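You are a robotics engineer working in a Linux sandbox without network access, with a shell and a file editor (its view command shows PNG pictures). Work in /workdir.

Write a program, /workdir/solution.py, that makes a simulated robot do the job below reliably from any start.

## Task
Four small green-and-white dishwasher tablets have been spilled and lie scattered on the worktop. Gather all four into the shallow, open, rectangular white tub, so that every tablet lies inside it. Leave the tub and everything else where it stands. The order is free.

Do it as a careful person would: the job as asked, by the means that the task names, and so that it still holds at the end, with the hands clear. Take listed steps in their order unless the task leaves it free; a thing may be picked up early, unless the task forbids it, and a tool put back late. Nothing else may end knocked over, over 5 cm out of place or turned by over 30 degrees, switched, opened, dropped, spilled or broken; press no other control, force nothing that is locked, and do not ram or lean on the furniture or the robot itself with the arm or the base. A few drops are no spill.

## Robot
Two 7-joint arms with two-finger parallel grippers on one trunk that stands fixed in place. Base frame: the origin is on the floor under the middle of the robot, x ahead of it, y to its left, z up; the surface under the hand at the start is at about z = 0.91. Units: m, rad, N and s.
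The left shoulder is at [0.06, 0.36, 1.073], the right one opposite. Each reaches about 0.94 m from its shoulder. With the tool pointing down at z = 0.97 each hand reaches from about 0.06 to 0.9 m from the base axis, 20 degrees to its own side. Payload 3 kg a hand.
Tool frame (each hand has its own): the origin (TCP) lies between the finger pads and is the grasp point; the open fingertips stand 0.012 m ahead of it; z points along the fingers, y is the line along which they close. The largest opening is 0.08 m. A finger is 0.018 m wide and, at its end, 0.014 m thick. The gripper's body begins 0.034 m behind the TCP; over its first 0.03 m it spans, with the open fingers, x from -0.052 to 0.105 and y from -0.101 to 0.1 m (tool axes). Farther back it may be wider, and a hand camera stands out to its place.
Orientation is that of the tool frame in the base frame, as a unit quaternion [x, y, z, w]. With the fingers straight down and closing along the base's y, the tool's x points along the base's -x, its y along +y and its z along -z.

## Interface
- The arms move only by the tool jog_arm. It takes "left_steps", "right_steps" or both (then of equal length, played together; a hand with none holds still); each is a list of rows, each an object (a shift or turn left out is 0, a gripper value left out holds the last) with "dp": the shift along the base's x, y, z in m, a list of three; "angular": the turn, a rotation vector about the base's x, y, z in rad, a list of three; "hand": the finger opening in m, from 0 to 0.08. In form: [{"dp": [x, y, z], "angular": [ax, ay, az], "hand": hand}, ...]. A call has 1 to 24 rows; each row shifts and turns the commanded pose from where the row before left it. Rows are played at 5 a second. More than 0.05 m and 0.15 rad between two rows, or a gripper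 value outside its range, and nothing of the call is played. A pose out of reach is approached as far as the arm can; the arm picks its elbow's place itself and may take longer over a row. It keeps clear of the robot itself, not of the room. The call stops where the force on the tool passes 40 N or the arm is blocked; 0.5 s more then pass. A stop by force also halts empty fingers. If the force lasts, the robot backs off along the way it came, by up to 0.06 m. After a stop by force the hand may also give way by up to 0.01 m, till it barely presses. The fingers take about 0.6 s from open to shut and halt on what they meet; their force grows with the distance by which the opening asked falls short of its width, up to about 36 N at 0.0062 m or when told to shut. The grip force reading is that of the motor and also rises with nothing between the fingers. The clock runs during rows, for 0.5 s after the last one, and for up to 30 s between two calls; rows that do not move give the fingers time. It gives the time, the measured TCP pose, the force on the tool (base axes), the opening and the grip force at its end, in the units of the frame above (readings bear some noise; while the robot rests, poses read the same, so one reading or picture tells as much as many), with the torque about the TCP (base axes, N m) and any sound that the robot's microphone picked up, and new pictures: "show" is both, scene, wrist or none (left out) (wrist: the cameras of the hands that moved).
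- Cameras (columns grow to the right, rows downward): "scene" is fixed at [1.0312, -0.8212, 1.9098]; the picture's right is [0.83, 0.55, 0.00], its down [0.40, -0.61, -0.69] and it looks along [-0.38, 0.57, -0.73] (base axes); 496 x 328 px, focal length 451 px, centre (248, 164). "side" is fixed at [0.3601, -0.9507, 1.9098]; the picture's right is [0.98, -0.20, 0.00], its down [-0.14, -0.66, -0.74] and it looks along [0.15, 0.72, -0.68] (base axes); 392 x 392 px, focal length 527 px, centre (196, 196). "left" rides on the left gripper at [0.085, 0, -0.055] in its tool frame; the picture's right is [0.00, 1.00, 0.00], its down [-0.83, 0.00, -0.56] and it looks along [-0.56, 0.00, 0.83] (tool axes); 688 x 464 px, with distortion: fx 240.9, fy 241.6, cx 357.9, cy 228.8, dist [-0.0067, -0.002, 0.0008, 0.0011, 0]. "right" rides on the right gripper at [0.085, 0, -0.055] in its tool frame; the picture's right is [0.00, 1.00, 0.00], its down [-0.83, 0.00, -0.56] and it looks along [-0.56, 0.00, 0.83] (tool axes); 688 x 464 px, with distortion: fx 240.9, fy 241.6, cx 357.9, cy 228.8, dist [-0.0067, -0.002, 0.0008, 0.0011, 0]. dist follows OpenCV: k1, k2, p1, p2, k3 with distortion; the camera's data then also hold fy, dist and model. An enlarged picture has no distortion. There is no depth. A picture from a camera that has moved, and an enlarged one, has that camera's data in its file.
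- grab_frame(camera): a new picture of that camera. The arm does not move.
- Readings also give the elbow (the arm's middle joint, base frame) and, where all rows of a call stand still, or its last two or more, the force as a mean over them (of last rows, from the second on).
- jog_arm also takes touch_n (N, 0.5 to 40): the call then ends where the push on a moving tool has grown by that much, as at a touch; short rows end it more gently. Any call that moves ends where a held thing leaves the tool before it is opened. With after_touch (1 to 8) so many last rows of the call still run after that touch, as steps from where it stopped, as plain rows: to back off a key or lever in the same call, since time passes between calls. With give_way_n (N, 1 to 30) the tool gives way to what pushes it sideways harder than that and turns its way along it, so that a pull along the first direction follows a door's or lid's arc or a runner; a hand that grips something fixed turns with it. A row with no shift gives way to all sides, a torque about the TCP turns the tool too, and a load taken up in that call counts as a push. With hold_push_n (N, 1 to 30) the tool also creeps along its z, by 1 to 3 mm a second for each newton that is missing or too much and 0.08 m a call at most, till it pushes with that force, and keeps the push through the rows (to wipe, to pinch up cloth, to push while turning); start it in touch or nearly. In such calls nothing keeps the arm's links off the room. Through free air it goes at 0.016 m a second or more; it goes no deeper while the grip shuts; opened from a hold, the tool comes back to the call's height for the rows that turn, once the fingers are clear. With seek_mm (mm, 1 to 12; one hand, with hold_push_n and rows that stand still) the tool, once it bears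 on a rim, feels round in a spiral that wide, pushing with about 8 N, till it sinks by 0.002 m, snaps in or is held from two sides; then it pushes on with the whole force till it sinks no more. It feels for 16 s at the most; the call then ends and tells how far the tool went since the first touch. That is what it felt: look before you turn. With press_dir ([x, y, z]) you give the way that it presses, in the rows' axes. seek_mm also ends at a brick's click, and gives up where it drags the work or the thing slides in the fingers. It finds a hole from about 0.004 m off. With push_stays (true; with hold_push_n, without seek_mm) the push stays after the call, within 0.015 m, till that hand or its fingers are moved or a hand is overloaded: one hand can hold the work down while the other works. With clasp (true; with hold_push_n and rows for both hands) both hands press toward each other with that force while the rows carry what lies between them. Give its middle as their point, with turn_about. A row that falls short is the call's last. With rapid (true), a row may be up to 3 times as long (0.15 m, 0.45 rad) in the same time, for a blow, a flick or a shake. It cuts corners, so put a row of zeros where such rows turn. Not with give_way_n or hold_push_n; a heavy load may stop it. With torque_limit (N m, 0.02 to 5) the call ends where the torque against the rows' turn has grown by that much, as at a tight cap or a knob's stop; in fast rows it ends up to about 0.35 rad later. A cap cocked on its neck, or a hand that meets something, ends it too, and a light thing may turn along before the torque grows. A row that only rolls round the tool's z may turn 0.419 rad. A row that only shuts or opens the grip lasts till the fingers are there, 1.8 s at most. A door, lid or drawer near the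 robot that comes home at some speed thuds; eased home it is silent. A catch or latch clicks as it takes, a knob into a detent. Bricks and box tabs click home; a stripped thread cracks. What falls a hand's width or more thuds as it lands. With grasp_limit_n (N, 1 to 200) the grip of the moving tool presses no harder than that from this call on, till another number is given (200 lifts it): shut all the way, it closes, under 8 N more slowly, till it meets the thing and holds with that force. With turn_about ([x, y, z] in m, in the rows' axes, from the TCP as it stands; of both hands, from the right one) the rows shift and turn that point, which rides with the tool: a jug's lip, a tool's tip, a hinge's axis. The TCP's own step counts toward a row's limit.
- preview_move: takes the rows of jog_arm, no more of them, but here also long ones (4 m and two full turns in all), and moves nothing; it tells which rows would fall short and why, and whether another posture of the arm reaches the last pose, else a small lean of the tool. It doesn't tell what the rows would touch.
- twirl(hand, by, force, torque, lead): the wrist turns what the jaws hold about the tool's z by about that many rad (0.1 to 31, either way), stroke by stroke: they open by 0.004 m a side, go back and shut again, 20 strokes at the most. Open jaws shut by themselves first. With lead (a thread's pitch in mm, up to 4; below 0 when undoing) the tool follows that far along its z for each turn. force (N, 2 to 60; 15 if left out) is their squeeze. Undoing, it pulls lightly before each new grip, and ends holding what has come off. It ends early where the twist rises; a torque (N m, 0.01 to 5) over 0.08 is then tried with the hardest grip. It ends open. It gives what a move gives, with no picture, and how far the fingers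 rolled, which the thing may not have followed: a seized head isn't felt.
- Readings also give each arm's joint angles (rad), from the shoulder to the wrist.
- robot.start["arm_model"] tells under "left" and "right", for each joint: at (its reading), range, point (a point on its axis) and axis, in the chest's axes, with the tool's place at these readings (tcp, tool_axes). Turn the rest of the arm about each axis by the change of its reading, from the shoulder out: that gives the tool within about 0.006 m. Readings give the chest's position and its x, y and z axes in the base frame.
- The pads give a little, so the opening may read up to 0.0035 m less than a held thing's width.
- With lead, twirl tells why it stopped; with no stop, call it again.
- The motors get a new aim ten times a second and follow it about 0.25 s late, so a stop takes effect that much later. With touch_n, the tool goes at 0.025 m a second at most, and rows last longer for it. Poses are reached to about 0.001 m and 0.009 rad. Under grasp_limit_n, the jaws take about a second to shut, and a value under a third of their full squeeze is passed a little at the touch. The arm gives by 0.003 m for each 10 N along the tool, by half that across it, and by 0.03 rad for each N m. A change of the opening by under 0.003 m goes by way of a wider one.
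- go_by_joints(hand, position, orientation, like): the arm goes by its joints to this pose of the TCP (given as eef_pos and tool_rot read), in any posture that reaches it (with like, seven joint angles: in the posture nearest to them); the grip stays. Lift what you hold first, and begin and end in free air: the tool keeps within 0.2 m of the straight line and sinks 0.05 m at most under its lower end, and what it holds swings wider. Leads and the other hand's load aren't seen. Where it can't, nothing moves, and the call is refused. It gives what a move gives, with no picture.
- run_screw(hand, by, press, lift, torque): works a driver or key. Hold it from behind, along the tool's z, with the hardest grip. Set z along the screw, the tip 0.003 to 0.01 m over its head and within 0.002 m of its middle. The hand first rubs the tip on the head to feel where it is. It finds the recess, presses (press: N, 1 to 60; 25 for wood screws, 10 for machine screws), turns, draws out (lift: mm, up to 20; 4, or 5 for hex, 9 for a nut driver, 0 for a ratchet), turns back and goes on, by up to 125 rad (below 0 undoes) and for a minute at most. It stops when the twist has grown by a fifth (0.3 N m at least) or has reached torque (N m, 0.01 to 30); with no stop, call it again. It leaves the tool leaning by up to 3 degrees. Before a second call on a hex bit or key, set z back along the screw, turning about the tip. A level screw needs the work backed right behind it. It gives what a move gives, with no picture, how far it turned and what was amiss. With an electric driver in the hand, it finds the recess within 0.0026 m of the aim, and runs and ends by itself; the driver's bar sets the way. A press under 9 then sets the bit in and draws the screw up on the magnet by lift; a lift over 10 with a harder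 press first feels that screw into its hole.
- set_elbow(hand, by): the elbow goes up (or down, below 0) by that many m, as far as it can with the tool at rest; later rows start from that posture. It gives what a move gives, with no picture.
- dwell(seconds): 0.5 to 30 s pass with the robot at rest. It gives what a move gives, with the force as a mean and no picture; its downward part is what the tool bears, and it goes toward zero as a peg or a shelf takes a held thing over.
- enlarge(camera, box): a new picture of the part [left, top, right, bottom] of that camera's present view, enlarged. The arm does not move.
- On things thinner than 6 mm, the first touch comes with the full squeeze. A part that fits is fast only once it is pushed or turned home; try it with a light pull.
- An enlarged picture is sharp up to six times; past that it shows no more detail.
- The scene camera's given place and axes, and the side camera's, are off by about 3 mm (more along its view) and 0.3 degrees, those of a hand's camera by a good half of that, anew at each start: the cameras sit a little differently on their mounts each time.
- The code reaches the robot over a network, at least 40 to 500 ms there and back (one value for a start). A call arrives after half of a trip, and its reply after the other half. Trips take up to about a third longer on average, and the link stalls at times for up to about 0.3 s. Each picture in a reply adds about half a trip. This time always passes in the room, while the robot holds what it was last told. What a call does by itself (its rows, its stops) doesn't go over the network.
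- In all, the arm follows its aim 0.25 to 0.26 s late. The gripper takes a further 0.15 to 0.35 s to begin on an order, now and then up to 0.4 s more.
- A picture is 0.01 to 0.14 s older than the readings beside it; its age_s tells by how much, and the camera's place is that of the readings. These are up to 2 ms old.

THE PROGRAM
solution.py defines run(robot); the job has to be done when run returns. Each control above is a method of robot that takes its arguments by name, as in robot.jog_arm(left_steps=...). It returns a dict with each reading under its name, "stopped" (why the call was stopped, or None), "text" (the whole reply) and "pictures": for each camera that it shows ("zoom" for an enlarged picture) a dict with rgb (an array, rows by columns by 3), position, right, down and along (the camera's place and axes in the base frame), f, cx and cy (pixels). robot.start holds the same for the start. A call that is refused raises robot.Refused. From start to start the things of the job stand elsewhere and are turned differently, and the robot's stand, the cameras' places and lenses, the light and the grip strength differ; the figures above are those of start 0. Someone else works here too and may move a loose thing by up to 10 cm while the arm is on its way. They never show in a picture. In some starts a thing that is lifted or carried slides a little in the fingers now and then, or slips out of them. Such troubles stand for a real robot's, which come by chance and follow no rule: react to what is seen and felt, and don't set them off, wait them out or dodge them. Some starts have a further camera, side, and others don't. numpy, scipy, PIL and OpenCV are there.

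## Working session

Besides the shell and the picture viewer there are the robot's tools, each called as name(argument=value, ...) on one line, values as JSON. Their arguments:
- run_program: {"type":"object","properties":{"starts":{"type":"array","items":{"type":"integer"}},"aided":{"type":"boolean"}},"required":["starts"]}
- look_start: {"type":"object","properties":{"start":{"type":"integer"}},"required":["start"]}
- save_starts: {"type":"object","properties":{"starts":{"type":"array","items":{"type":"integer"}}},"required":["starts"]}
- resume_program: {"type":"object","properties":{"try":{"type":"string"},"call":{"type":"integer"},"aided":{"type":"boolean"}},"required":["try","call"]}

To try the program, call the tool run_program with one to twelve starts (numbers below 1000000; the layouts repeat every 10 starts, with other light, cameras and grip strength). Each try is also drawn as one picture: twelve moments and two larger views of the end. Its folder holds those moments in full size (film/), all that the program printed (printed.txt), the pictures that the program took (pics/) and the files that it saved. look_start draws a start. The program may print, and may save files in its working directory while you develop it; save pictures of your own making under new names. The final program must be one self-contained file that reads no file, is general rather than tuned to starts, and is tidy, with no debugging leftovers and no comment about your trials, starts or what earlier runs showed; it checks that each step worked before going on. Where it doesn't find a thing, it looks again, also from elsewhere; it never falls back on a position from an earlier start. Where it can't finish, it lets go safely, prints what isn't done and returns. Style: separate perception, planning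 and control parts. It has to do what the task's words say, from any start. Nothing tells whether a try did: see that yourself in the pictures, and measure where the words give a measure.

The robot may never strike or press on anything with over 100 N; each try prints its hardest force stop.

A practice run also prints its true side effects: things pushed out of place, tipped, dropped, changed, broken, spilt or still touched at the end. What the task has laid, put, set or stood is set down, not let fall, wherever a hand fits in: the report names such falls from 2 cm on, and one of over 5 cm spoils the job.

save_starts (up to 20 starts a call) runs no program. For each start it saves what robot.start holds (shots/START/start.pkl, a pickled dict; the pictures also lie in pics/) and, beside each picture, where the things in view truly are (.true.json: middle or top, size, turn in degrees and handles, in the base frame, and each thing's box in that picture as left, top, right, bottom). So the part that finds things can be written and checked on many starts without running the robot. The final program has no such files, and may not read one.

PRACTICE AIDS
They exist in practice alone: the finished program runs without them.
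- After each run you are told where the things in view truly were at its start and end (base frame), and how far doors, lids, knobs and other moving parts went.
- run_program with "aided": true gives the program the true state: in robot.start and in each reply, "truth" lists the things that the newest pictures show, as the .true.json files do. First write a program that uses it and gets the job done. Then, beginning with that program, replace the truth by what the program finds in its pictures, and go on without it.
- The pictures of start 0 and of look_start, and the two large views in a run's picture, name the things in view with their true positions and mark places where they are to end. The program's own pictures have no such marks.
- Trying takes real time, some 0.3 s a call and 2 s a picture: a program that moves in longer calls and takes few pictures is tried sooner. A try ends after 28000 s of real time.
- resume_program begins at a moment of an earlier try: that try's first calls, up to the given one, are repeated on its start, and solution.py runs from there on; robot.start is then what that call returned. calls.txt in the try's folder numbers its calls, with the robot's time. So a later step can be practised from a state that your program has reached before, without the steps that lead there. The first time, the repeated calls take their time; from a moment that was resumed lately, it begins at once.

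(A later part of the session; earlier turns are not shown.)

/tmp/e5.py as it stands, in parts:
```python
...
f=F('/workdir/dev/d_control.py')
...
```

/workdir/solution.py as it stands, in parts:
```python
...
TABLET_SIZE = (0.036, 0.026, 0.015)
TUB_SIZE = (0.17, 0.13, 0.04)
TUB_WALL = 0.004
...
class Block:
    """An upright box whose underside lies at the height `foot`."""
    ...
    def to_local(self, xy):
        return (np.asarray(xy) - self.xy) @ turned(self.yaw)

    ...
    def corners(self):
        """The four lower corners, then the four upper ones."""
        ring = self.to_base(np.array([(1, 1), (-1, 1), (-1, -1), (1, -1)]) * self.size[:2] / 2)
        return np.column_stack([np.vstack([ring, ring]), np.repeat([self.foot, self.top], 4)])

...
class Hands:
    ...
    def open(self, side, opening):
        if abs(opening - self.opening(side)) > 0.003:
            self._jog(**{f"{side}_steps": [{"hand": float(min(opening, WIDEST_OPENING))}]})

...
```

run_program(starts=[20310,31421,42532,53643,64754,75865,86976,97087,108198,219209])

```text
start 20310: the program ran to its end; ended at 209 s after 119 calls; force stops 0; side effects: none; picture: runs/015_start20310/film.png
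truly, at the start (base frame, m): dishwasher tablet middle [0.804, -0.283, 0.917], turned -134.0 degrees; tablet tub middle [0.773, 0.059, 0.93], turned 114.0 degrees; dishwasher tablet middle [0.516, -0.255, 0.917], turned -99.0 degrees; dishwasher tablet middle [0.617, 0.076, 0.917], turned -176.0 degrees; dishwasher tablet middle [0.449, -0.055, 0.917], turned 50.0 degrees; tumbler middle [0.685, 0.215, 0.956], turned -90.0 degrees; mug middle [0.688, 0.325, 0.965], turned -150.0 degrees; cereal bowl middle [0.84, 0.31, 0.944], turned -90.0 degrees; measuring jug middle [0.725, 0.485, 0.982], turned -130.0 degrees
truly, at the end (base frame, m): dishwasher tablet middle [0.774, 0.021, 0.921], turned -35.0 degrees; tablet tub middle [0.774, 0.059, 0.93], turned 114.0 degrees; dishwasher tablet middle [0.77, 0.069, 0.921], turned -141.0 degrees; dishwasher tablet middle [0.816, 0.081, 0.921], turned -156.0 degrees; dishwasher tablet middle [0.729, 0.039, 0.921], turned 23.0 degrees; measuring jug middle [0.725, 0.485, 0.982], turned -130.0 degrees; mug middle [0.688, 0.325, 0.965], turned -150.0 degrees; tumbler middle [0.685, 0.215, 0.956], turned -90.0 degrees
truly, parts that move: dial turns from 0 (shut) to 355 (open) degrees: 0 at the start, 0 to 0 on the way, 0 at the end; kettle switch turns from 0 (shut) to 14 (open) degrees: 0 at the start, 0 to 0 on the way, 0 at the end; kettle lid turns from 0 (shut) to 82 (open) degrees: -0 at the start, -0 to -0 on the way, -0 at the end; spray bottle trigger turns from 0 (shut) to 20 (open) degrees: -0 at the start, -0 to -0 on the way, -0 at the end; wide unit top drawer slides from 0 (shut) to 420 (open) mm: 0 at the start, 0 to 0 on the way, 0 at the end
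All 4 tablets lie in the tub.

start 31421: the program ran to its end; ended at 169 s after 113 calls; force stops 0; side effects: none; picture: runs/015_start31421/film.png
truly, at the start (base frame, m): dishwasher tablet middle [0.607, -0.313, 0.917], turned 165.0 degrees; tablet tub middle [0.673, -0.026, 0.93], turned -177.0 degrees; dishwasher tablet middle [0.653, -0.256, 0.917], turned 44.0 degrees; dishwasher tablet middle [0.392, -0.129, 0.917], turned -139.0 degrees; dishwasher tablet middle [0.391, 0.254, 0.917], turned -150.0 degrees; mug middle [0.638, 0.275, 0.965], turned -150.0 degrees; tumbler middle [0.635, 0.165, 0.956], turned -90.0 degrees; cereal bowl middle [0.79, 0.26, 0.944], turned -90.0 degrees; measuring jug middle [0.675, 0.435, 0.982], turned -130.0 degrees; spray bottle trigger middle [1.002, 0.199, 1.135], turned to -0.0 degrees (shut 0.0, open 20.0); teaspoon middle [0.788, 0.425, 0.917], turned -86.0 degrees; lid middle [1.015, 0.275, 1.12], turned -90.0 degrees; kettle switch middle [0.833, 0.433, 0.948], turned to 0.0 degrees (shut 0.0, open 14.0); kettle lid middle [0.931, 0.485, 1.125], turned to -0.0 degrees (shut 0.0, open 82.0); dish brush middle [0.9, 0.13, 0.93], turned -84.0 degrees; spray bottle middle [1.015, 0.165, 1.045], turned -70.0 degrees
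truly, at the end (base frame, m): dishwasher tablet middle [0.67, 0.025, 0.921], turned -87.0 degrees; tablet tub middle [0.673, -0.026, 0.93], turned -177.0 degrees; dishwasher tablet middle [0.677, -0.077, 0.921], turned 93.0 degrees; dishwasher tablet middle [0.641, -0.03, 0.921], turned -177.0 degrees; dishwasher tablet middle [0.702, -0.026, 0.921], turned -178.0 degrees; measuring jug middle [0.675, 0.435, 0.982], turned -130.0 degrees; mug middle [0.638, 0.275, 0.965], turned -150.0 degrees; dial middle [0.748, 0.56, 0.958], turned to 0.0 degrees (shut 0.0, open 355.0); kitchen timer middle [0.748, 0.56, 0.927], turned -90.0 degrees; tumbler middle [0.635, 0.165, 0.956], turned -90.0 degrees
truly, parts that move: spray bottle trigger turns from 0 (shut) to 20 (open) degrees: -0 at the start, -0 to -0 on the way, -0 at the end; kettle switch turns from 0 (shut) to 14 (open) degrees: 0 at the start, 0 to 0 on the way, 0 at the end; kettle lid turns from 0 (shut) to 82 (open) degrees: -0 at the start, -0 to -0 on the way, -0 at the end; dial turns from 0 (shut) to 355 (open) degrees: 0 at the start, 0 to 0 on the way, 0 at the end; wide unit top drawer slides from 0 (shut) to 420 (open) mm: 0 at the start, 0 to 0 on the way, 0 at the end
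All 4 tablets lie in the tub.

start 42532: the program ran to its end; ended at 204 s after 102 calls; force stops 0; side effects: none; picture: runs/015_start42532/film.png
truly, at the start (base frame, m): dishwasher tablet middle [0.612, -0.291, 0.917], turned -101.0 degrees; tablet tub middle [0.699, 0.019, 0.93], turned 107.0 degrees; dishwasher tablet middle [0.387, 0.007, 0.917], turned -70.0 degrees; dishwasher tablet middle [0.503, 0.02, 0.917], turned -147.0 degrees; dishwasher tablet middle [0.42, 0.112, 0.917], turned -27.0 degrees; tumbler middle [0.635, 0.165, 0.956], turned -90.0 degrees; mug middle [0.638, 0.275, 0.965], turned -150.0 degrees; measuring jug middle [0.675, 0.435, 0.982], turned -130.0 degrees; cereal bowl middle [0.79, 0.26, 0.944], turned -90.0 degrees; teaspoon middle [0.788, 0.425, 0.917], turned -86.0 degrees
truly, at the end (base frame, m): dishwasher tablet middle [0.692, 0.05, 0.921], turned -73.0 degrees; tablet tub middle [0.699, 0.019, 0.93], turned 107.0 degrees; dishwasher tablet middle [0.709, -0.013, 0.921], turned -72.0 degrees; dishwasher tablet middle [0.647, 0.002, 0.921], turned -163.0 degrees; dishwasher tablet middle [0.747, 0.032, 0.921], turned 17.0 degrees; measuring jug middle [0.675, 0.435, 0.982], turned -130.0 degrees; mug middle [0.638, 0.275, 0.965], turned -150.0 degrees; dial middle [0.748, 0.56, 0.958], turned to 0.0 degrees (shut 0.0, open 355.0); tumbler middle [0.635, 0.165, 0.956], turned -90.0 degrees; kitchen timer middle [0.748, 0.56, 0.927], turned -90.0 degrees
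truly, parts that move: dial turns from 0 (shut) to 355 (open) degrees: 0 at the start, 0 to 0 on the way, 0 at the end; kettle switch turns from 0 (shut) to 14 (open) degrees: 0 at the start, 0 to 0 on the way, 0 at the end; kettle lid turns from 0 (shut) to 82 (open) degrees: -0 at the start, -0 to -0 on the way, -0 at the end; spray bottle trigger turns from 0 (shut) to 20 (open) degrees: -0 at the start, -0 to -0 on the way, -0 at the end; wide unit top drawer slides from 0 (shut) to 420 (open) mm: 0 at the start, 0 to 0 on the way, 0 at the end; wide unit middle drawer slides from 0 (shut) to 420 (open) mm: 0 at the start, 0 to 0 on the way, 0 at the end
All 4 tablets lie in the tub.

start 53643: the program ran to its end; ended at 149 s after 101 calls; force stops 0; side effects: none; picture: runs/015_start53643/film.png
truly, at the start (base frame, m): dishwasher tablet middle [0.777, -0.274, 0.917], turned 124.0 degrees; tablet tub middle [0.631, -0.058, 0.93], turned -163.0 degrees; dishwasher tablet middle [0.606, -0.285, 0.917], turned 11.0 degrees; dishwasher tablet middle [0.392, 0.091, 0.917], turned -174.0 degrees; dishwasher tablet middle [0.424, 0.211, 0.917], turned 156.0 degrees; tumbler middle [0.685, 0.215, 0.956], turned -90.0 degrees; mug middle [0.688, 0.325, 0.965], turned -150.0 degrees; cereal bowl middle [0.84, 0.31, 0.944], turned -90.0 degrees; dish brush middle [0.95, 0.18, 0.93], turned -84.0 degrees; measuring jug middle [0.725, 0.485, 0.982], turned -130.0 degrees
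truly, at the end (base frame, m): dishwasher tablet middle [0.619, -0.014, 0.921], turned 122.0 degrees; tablet tub middle [0.631, -0.058, 0.93], turned -163.0 degrees; dishwasher tablet middle [0.643, -0.098, 0.921], turned -58.0 degrees; dishwasher tablet middle [0.602, -0.068, 0.921], turned -163.0 degrees; dishwasher tablet middle [0.662, -0.048, 0.921], turned -163.0 degrees; measuring jug middle [0.725, 0.485, 0.982], turned -130.0 degrees; mug middle [0.688, 0.325, 0.965], turned -150.0 degrees; tumbler middle [0.685, 0.215, 0.956], turned -90.0 degrees
truly, parts that move: dial turns from 0 (shut) to 355 (open) degrees: 0 at the start, 0 to 0 on the way, 0 at the end; kettle switch turns from 0 (shut) to 14 (open) degrees: 0 at the start, 0 to 0 on the way, 0 at the end; kettle lid turns from 0 (shut) to 82 (open) degrees: -0 at the start, -0 to -0 on the way, -0 at the end; wide unit top drawer slides from 0 (shut) to 420 (open) mm: 0 at the start, 0 to 0 on the way, 0 at the end; soap pump slides from 0 (shut) to 13 (open) mm: -0 at the start, -0 to -0 on the way, -0 at the end
All 4 tablets lie in the tub.

start 64754: the program ran to its end; ended at 190 s after 105 calls; force stops 0; side effects: none; picture: runs/015_start64754/film.png
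truly, at the start (base frame, m): dishwasher tablet middle [0.618, -0.076, 0.917], turned 156.0 degrees; tablet tub middle [0.759, 0.028, 0.93], turned 138.0 degrees; dishwasher tablet middle [0.712, -0.187, 0.917], turned -78.0 degrees; dishwasher tablet middle [0.529, 0.059, 0.917], turned 64.0 degrees; dishwasher tablet middle [0.405, 0.263, 0.917], turned -80.0 degrees; tumbler middle [0.685, 0.215, 0.956], turned -90.0 degrees; mug middle [0.688, 0.325, 0.965], turned -150.0 degrees; measuring jug middle [0.725, 0.485, 0.982], turned -130.0 degrees; cereal bowl middle [0.84, 0.31, 0.944], turned -90.0 degrees
truly, at the end (base frame, m): dishwasher tablet middle [0.785, 0.055, 0.921], turned -148.0 degrees; tablet tub middle [0.759, 0.028, 0.93], turned 138.0 degrees; dishwasher tablet middle [0.723, -0.015, 0.921], turned -44.0 degrees; dishwasher tablet middle [0.761, 0.005, 0.921], turned 48.0 degrees; dishwasher tablet middle [0.737, 0.045, 0.921], turned -43.0 degrees; measuring jug middle [0.725, 0.485, 0.982], turned -130.0 degrees; mug middle [0.688, 0.325, 0.965], turned -150.0 degrees; tumbler middle [0.685, 0.215, 0.956], turned -90.0 degrees
truly, parts that move: dial turns from 0 (shut) to 355 (open) degrees: 0 at the start, 0 to 0 on the way, 0 at the end; kettle switch turns from 0 (shut) to 14 (open) degrees: 0 at the start, 0 to 0 on the way, 0 at the end; kettle lid turns from 0 (shut) to 82 (open) degrees: -0 at the start, -0 to -0 on the way, -0 at the end; spray bottle trigger turns from 0 (shut) to 20 (open) degrees: -0 at the start, -0 to -0 on the way, -0 at the end; wide unit top drawer slides from 0 (shut) to 420 (open) mm: 0 at the start, 0 to 0 on the way, 0 at the end; wide unit middle drawer slides from 0 (shut) to 420 (open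) mm: 0 at the start, 0 to 0 on the way, 0 at the end
All 4 tablets lie in the tub.

start 75865: the program ran to its end; ended at 172 s after 96 calls; force stops 0; side effects: none; picture: runs/015_start75865/film.png
truly, at the start (base frame, m): dishwasher tablet middle [0.778, -0.175, 0.917], turned -105.0 degrees; tablet tub middle [0.67, -0.076, 0.93], turned -172.0 degrees; dishwasher tablet middle [0.546, -0.212, 0.917], turned 92.0 degrees; dishwasher tablet middle [0.487, -0.147, 0.917], turned -11.0 degrees; dishwasher tablet middle [0.506, -0.082, 0.917], turned 66.0 degrees; tumbler middle [0.635, 0.165, 0.956], turned -90.0 degrees; mug middle [0.638, 0.275, 0.965], turned -150.0 degrees; cereal bowl middle [0.79, 0.26, 0.944], turned -90.0 degrees; measuring jug middle [0.675, 0.435, 0.982], turned -130.0 degrees; dish brush middle [0.9, 0.13, 0.93], turned -84.0 degrees; spray bottle trigger middle [1.003, 0.199, 1.135], turned to -0.0 degrees (shut 0.0, open 20.0); sink stopper middle [0.885, -0.05, 0.938], turned -90.0 degrees; lid middle [1.015, 0.275, 1.12], turned -90.0 degrees; teaspoon middle [0.788, 0.425, 0.917], turned -86.0 degrees
truly, at the end (base frame, m): dishwasher tablet middle [0.642, -0.083, 0.921], turned -81.0 degrees; tablet tub middle [0.67, -0.076, 0.93], turned -172.0 degrees; dishwasher tablet middle [0.68, -0.128, 0.921], turned 99.0 degrees; dishwasher tablet middle [0.701, -0.075, 0.921], turned 9.0 degrees; dishwasher tablet middle [0.661, -0.026, 0.921], turned 99.0 degrees; measuring jug middle [0.675, 0.435, 0.982], turned -130.0 degrees; mug middle [0.638, 0.275, 0.965], turned -150.0 degrees; dial middle [0.748, 0.56, 0.958], turned to 0.0 degrees (shut 0.0, open 355.0); tumbler middle [0.635, 0.165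, 0.956], turned -90.0 degrees; kitchen timer middle [0.748, 0.56, 0.927], turned -90.0 degrees
truly, parts that move: spray bottle trigger turns from 0 (shut) to 20 (open) degrees: -0 at the start, -0 to -0 on the way, -0 at the end; dial turns from 0 (shut) to 355 (open) degrees: 0 at the start, 0 to 0 on the way, 0 at the end; kettle switch turns from 0 (shut) to 14 (open) degrees: 0 at the start, 0 to 0 on the way, 0 at the end; kettle lid turns from 0 (shut) to 82 (open) degrees: -0 at the start, -0 to -0 on the way, -0 at the end; wide unit top drawer slides from 0 (shut) to 420 (open) mm: 0 at the start, 0 to 0 on the way, 0 at the end; soap pump slides from 0 (shut) to 13 (open) mm: -0 at the start, -0 to -0 on the way, -0 at the end
All 4 tablets lie in the tub.

start 86976: the program ran to its end; ended at 157 s after 108 calls; force stops 0; side effects: none; picture: runs/015_start86976/film.png
truly, at the start (base frame, m): dishwasher tablet middle [0.797, -0.049, 0.917], turned -177.0 degrees; tablet tub middle [0.586, 0.025, 0.93], turned 68.0 degrees; dishwasher tablet middle [0.497, -0.228, 0.917], turned 54.0 degrees; dishwasher tablet middle [0.414, 0.302, 0.917], turned -22.0 degrees; dishwasher tablet middle [0.362, -0.016, 0.917], turned -80.0 degrees; tumbler middle [0.635, 0.265, 0.956], turned -90.0 degrees; mug middle [0.638, 0.375, 0.965], turned -150.0 degrees; measuring jug middle [0.675, 0.535, 0.982], turned -130.0 degrees; cereal bowl middle [0.79, 0.36, 0.944], turned -90.0 degrees
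truly, at the end (base frame, m): dishwasher tablet middle [0.548, 0.041, 0.921], turned 173.0 degrees; tablet tub middle [0.586, 0.025, 0.93], turned 68.0 degrees; dishwasher tablet middle [0.589, 0.055, 0.921], turned 68.0 degrees; dishwasher tablet middle [0.633, 0.006, 0.921], turned -23.0 degrees; dishwasher tablet middle [0.572, -0.003, 0.921], turned -114.0 degrees; mug middle [0.638, 0.375, 0.965], turned -150.0 degrees; measuring jug middle [0.675, 0.535, 0.982], turned -130.0 degrees; tumbler middle [0.635, 0.265, 0.956], turned -90.0 degrees
truly, parts that move: kettle switch turns from 0 (shut) to 14 (open) degrees: 0 at the start, 0 to 0 on the way, 0 at the end; dial turns from 0 (shut) to 355 (open) degrees: 0 at the start, 0 to 0 on the way, 0 at the end; spray bottle trigger turns from 0 (shut) to 20 (open) degrees: -0 at the start, -0 to -0 on the way, -0 at the end; kettle lid turns from 0 (shut) to 82 (open) degrees: -0 at the start, -0 to -0 on the way, -0 at the end; soap pump slides from 0 (shut) to 13 (open) mm: -0 at the start, -0 to -0 on the way, -0 at the end; spray head slides from 0 (shut) to 70 (open) mm: -0 at the start, -0 to -0 on the way, -0 at the end; spray boost button slides from 0 (shut) to 2 (open) mm: -0 at the start, -0 to -0 on the way, -0 at the end; wide unit top drawer slides from 0 (shut) to 420 (open) mm: 0 at the start, 0 to 0 on the way, 0 at the end
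All 4 tablets lie in the tub.

start 97087: the program ran to its end; ended at 177 s after 109 calls; force stops 0; side effects: none; picture: runs/015_start97087/film.png
truly, at the start (base frame, m): dishwasher tablet middle [0.745, -0.308, 0.917], turned -14.0 degrees; tablet tub middle [0.687, 0.046, 0.93], turned 77.0 degrees; dishwasher tablet middle [0.729, -0.152, 0.917], turned -117.0 degrees; dishwasher tablet middle [0.537, 0.155, 0.917], turned -171.0 degrees; dishwasher tablet middle [0.567, 0.297, 0.917], turned 136.0 degrees; mug middle [0.688, 0.325, 0.965], turned -150.0 degrees; tumbler middle [0.685, 0.215, 0.956], turned -90.0 degrees; cereal bowl middle [0.84, 0.31, 0.944], turned -90.0 degrees; measuring jug middle [0.725, 0.485, 0.982], turned -130.0 degrees; spray bottle trigger middle [1.053, 0.249, 1.135], turned to -0.0 degrees (shut 0.0, open 20.0); teaspoon middle [0.838, 0.475, 0.917], turned -86.0 degrees; kettle switch middle [0.884, 0.482, 0.948], turned to 0.0 degrees (shut 0.0, open 14.0); dish brush middle [0.95, 0.18, 0.93], turned -84.0 degrees; lid middle [1.065, 0.325, 1.12], turned -90.0 degrees; kettle lid middle [0.981, 0.534, 1.125], turned to -0.0 degrees (shut 0.0, open 82.0)
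truly, at the end (base frame, m): dishwasher tablet middle [0.698, 0.078, 0.921], turned 76.0 degrees; tablet tub middle [0.687, 0.046, 0.93], turned 77.0 degrees; dishwasher tablet middle [0.696, 0.01, 0.921], turned -118.0 degrees; dishwasher tablet middle [0.736, 0.036, 0.921], turned 168.0 degrees; dishwasher tablet middle [0.644, 0.049, 0.921], turned 167.0 degrees; measuring jug middle [0.725, 0.485, 0.982], turned -130.0 degrees; mug middle [0.688, 0.325, 0.965], turned -150.0 degrees; tumbler middle [0.685, 0.215, 0.956], turned -90.0 degrees
truly, parts that move: spray bottle trigger turns from 0 (shut) to 20 (open) degrees: -0 at the start, -0 to -0 on the way, -0 at the end; kettle switch turns from 0 (shut) to 14 (open) degrees: 0 at the start, 0 to 0 on the way, 0 at the end; kettle lid turns from 0 (shut) to 82 (open) degrees: -0 at the start, -0 to -0 on the way, -0 at the end; dial turns from 0 (shut) to 355 (open) degrees: 0 at the start, 0 to 0 on the way, 0 at the end; wide unit top drawer slides from 0 (shut) to 420 (open) mm: 0 at the start, 0 to 0 on the way, 0 at the end; wide unit middle drawer slides from 0 (shut) to 420 (open) mm: 0 at the start, 0 to 0 on the way, 0 at the end; soap pump slides from 0 (shut) to 13 (open) mm: -0 at the start, -0 to -0 on the way, -0 at the end
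All 4 tablets lie in the tub.

start 108198: the program ran to its end; ended at 196 s after 102 calls; force stops 0; side effects: none; picture: runs/015_start108198/film.png
truly, at the start (base frame, m): dishwasher tablet middle [0.608, -0.296, 0.917], turned 144.0 degrees; tablet tub middle [0.771, 0.014, 0.93], turned -51.0 degrees; dishwasher tablet middle [0.524, -0.149, 0.917], turned -143.0 degrees; dishwasher tablet middle [0.484, 0.0, 0.917], turned -171.0 degrees; dishwasher tablet middle [0.405, -0.002, 0.917], turned -85.0 degrees; tumbler middle [0.685, 0.215, 0.956], turned -90.0 degrees; mug middle [0.688, 0.325, 0.965], turned -150.0 degrees; cereal bowl middle [0.84, 0.31, 0.944], turned -90.0 degrees; measuring jug middle [0.725, 0.485, 0.982], turned -130.0 degrees; dish brush middle [0.95, 0.18, 0.93], turned -84.0 degrees; spray bottle trigger middle [1.052, 0.249, 1.135], turned to -0.0 degrees (shut 0.0, open 20.0); sink stopper middle [0.935, 0.0, 0.938], turned -90.0 degrees
truly, at the end (base frame, m): dishwasher tablet middle [0.807, 0.043, 0.921], turned 23.0 degrees; tablet tub middle [0.772, 0.014, 0.93], turned -51.0 degrees; dishwasher tablet middle [0.728, -0.022, 0.921], turned -141.0 degrees; dishwasher tablet middle [0.786, -0.002, 0.921], turned 158.0 degrees; dishwasher tablet middle [0.743, 0.029, 0.921], turned -51.0 degrees; measuring jug middle [0.725, 0.485, 0.982], turned -130.0 degrees; mug middle [0.688, 0.325, 0.965], turned -150.0 degrees; tumbler middle [0.685, 0.215, 0.956], turned -90.0 degrees
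truly, parts that move: spray bottle trigger turns from 0 (shut) to 20 (open) degrees: -0 at the start, -0 to -0 on the way, -0 at the end; kettle switch turns from 0 (shut) to 14 (open) degrees: 0 at the start, 0 to 0 on the way, 0 at the end; dial turns from 0 (shut) to 355 (open) degrees: 0 at the start, 0 to 0 on the way, 0 at the end; kettle lid turns from 0 (shut) to 82 (open) degrees: -0 at the start, -0 to -0 on the way, -0 at the end; wide unit top drawer slides from 0 (shut) to 420 (open) mm: 0 at the start, 0 to 0 on the way, 0 at the end
All 4 tablets lie in the tub.

start 219209: the program ran to its end; ended at 158 s after 102 calls; force stops 0; side effects: none; picture: runs/015_start219209/film.png
truly, at the start (base frame, m): dishwasher tablet middle [0.796, -0.251, 0.917], turned -178.0 degrees; tablet tub middle [0.664, -0.034, 0.93], turned 177.0 degrees; dishwasher tablet middle [0.726, -0.209, 0.917], turned -12.0 degrees; dishwasher tablet middle [0.526, -0.07, 0.917], turned -120.0 degrees; dishwasher tablet middle [0.707, 0.11, 0.917], turned 164.0 degrees; tumbler middle [0.685, 0.215, 0.956], turned -90.0 degrees; mug middle [0.688, 0.325, 0.965], turned -150.0 degrees
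truly, at the end (base frame, m): dishwasher tablet middle [0.637, -0.023, 0.921], turned 176.0 degrees; tablet tub middle [0.665, -0.034, 0.93], turned 177.0 degrees; dishwasher tablet middle [0.698, -0.038, 0.921], turned -2.0 degrees; dishwasher tablet middle [0.659, -0.083, 0.921], turned -93.0 degrees; dishwasher tablet middle [0.661, 0.023, 0.921], turned 178.0 degrees; measuring jug middle [0.725, 0.485, 0.982], turned -130.0 degrees; mug middle [0.688, 0.325, 0.965], turned -150.0 degrees; tumbler middle [0.685, 0.215, 0.956], turned -90.0 degrees
truly, parts that move: dial turns from 0 (shut) to 355 (open) degrees: 0 at the start, 0 to 0 on the way, 0 at the end; kettle switch turns from 0 (shut) to 14 (open) degrees: 0 at the start, 0 to 0 on the way, 0 at the end; kettle lid turns from 0 (shut) to 82 (open) degrees: -0 at the start, -0 to -0 on the way, -0 at the end; spray bottle trigger turns from 0 (shut) to 20 (open) degrees: -0 at the start, -0 to -0 on the way, -0 at the end; wide unit top drawer slides from 0 (shut) to 420 (open) mm: 0 at the start, 0 to 0 on the way, 0 at the end
All 4 tablets lie in the tub.
```

```bash
cd /workdir && cat > /tmp/f.py <<'EOF'
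exec(open('/workdir/dev/tl.py').read())
D={20310:((.774,.059,114),(.774,.021,-35),(.77,.069,-141),(.816,.081,-156),(.729,.039,23)),
31421:((.673,-.026,-177),(.67,.025,-87),(.677,-.077,93),(.641,-.03,-177),(.702,-.026,-178)),
42532:((.699,.019,107),(.692,.05,-73),(.709,-.013,-72),(.647,.002,-163),(.747,.032,17)),
53643:((.631,-.058,-163),(.619,-.014,122),(.643,-.098,-58),(.602,-.068,-163),(.662,-.048,-163)),
64754:((.759,.028,138),(.785,.055,-148),(.723,-.015,-44),(.761,.005,48),(.737,.045,-43)),
75865:((.67,-.076,-172),(.642,-.083,-81),(.68,-.128,99),(.701,-.075,9),(.661,-.026,99)),
86976:((.586,.025,68),(.548,.041,173),(.589,.055,68),(.633,.006,-23),(.572,-.003,-114)),
97087:((.687,.046,77),(.698,.078,76),(.696,.01,-118),(.736,.036,168),(.644,.049,167)),
108198:((.772,.014,-51),(.807,.043,23),(.728,-.022,-141),(.786,-.002,158),(.743,.029,-51)),
219209:((.665,-.034,177),(.637,-.023,176),(.698,-.038,-2),(.659,-.083,-93),(.661,.023,178))}
ims=[]
for s,(t,*T) in D.items():
    tub=Block(t[0],t[1],np.radians(t[2]+90),.91,TUB_SIZE)
    m=min((np.array(TUB_SIZE[:2])/2-TUB_WALL-np.abs(tub.to_local(Block(a[0],a[1],np.radians(a[2]),0,TABLET_SIZE).corners()[:,:2]))).min() for a in T)
    print(s,'least gap to inner wall %.0f mm'%(m*1e3))
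    F=sorted(glob.glob('/workdir/runs/015_start%d/film/*'%s))
    im=cv2.imread('/workdir/runs/015_start%d/film.png'%s); ims.append(im[400:600,640:1280])
print([f.split('/')[-1] for f in F]); print(sorted(glob.glob('/workdir/runs/015_start%d/pics/*.png'%s))[-1])
ims=[cv2.resize(cv2.imread(sorted(glob.glob('/workdir/runs/015_start%d/pics/*.png'%s))[-1]),(344,232),interpolation=cv2.INTER_AREA) for s in D]
cv2.imwrite('/tmp/o.png',np.vstack([np.hstack(ims[:5]),np.hstack(ims[5:])]))
EOF
python3 /tmp/f.py; md5sum solution.py
```

```text
20310 least gap to inner wall 4 mm
31421 least gap to inner wall 11 mm
42532 least gap to inner wall 8 mm
53643 least gap to inner wall 10 mm
64754 least gap to inner wall 11 mm
75865 least gap to inner wall 10 mm
86976 least gap to inner wall 11 mm
97087 least gap to inner wall 7 mm
108198 least gap to inner wall 6 mm
219209 least gap to inner wall 10 mm
['00_0s.png', '01_13s.png', '02_23s.png', '03_41s.png', '04_56s.png', '05_67s.png', '06_87s.png', '07_100s.png', '08_114s.png', '09_128s.png', '10_144s.png', '11_158s.png']
/workdir/runs/015_start219209/pics/119_right.png
121d4e0ac60d15ae0b8d7393e3434406  solution.py
```

View /tmp/o.png

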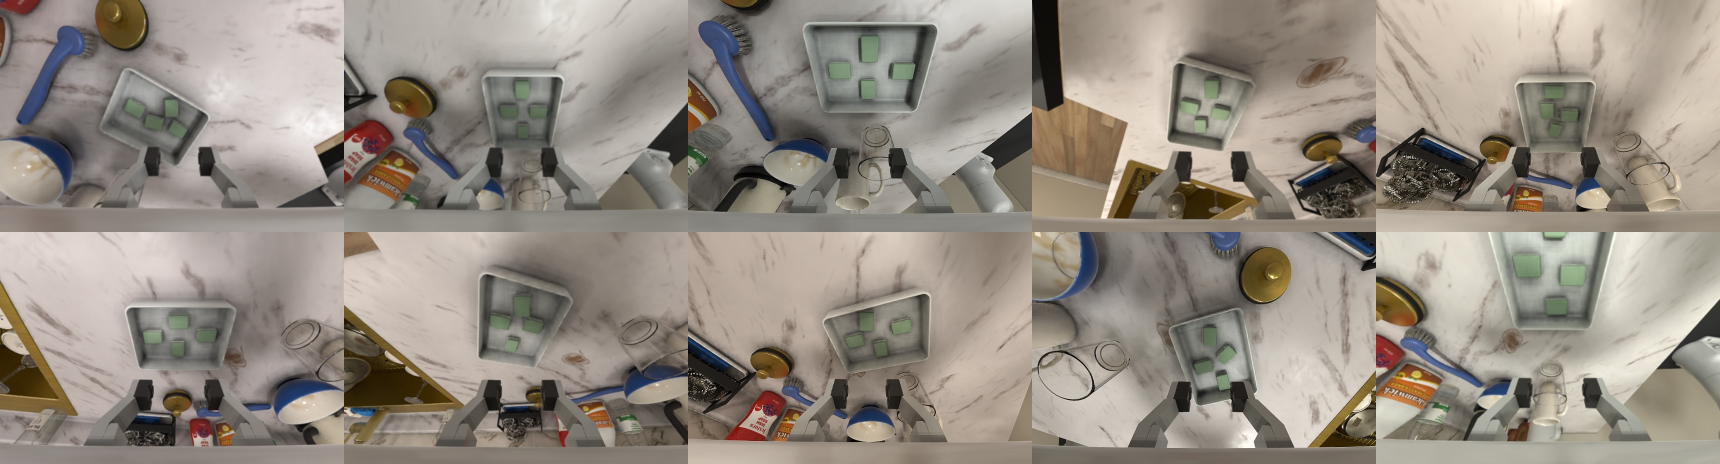

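View /workdir/runs/015_start219209/film.png

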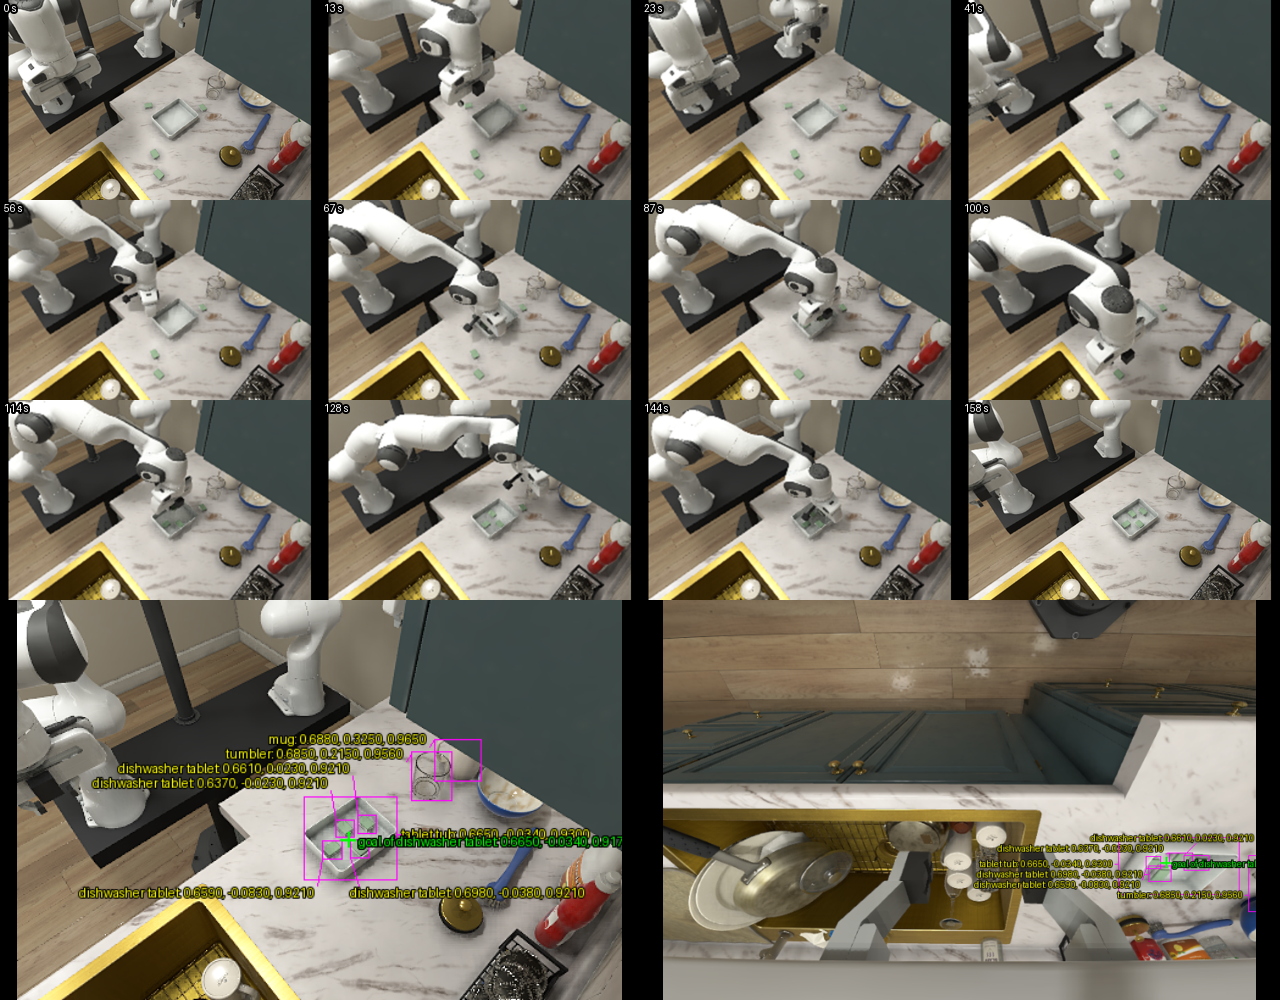

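```bash
cd /workdir && ls -d runs/00[89]_* runs/01[0-4]_* | wc -l; ls runs/009_start42; grep -l "Not done" runs/00[89]_*/printed.txt runs/01[0-4]_*/printed.txt; grep -il "let fall\|side effects" runs/009_start42/*.txt; tail -n2 runs/009_start4*/printed.txt
```

```text
29
calls.txt
clutter.npy
film
film.png
log.txt
pics
printed.txt
rec.pkl
solution.py
runs/009_start44/printed.txt
runs/009_start45/printed.txt
runs/009_start47/printed.txt
runs/011_start47/printed.txt
runs/012_start49/printed.txt
runs/013_start60/printed.txt
==> runs/009_start42/printed.txt <==
Trying again: no tablet shows between the open fingers.
All 4 tablets lie in the tub.

==> runs/009_start44/printed.txt <==
Trying again: the left hand fell short of its goal.
Not done: only 2 of 4 tablets were last seen in the tub.

==> runs/009_start45/printed.txt <==
Trying again: a tablet is no longer where it was seen.
Not done: only 1 of 4 tablets were last seen in the tub.

==> runs/009_start47/printed.txt <==
Trying again: the left hand fell short of its goal.
Not done: only 2 of 4 tablets were last seen in the tub.
```

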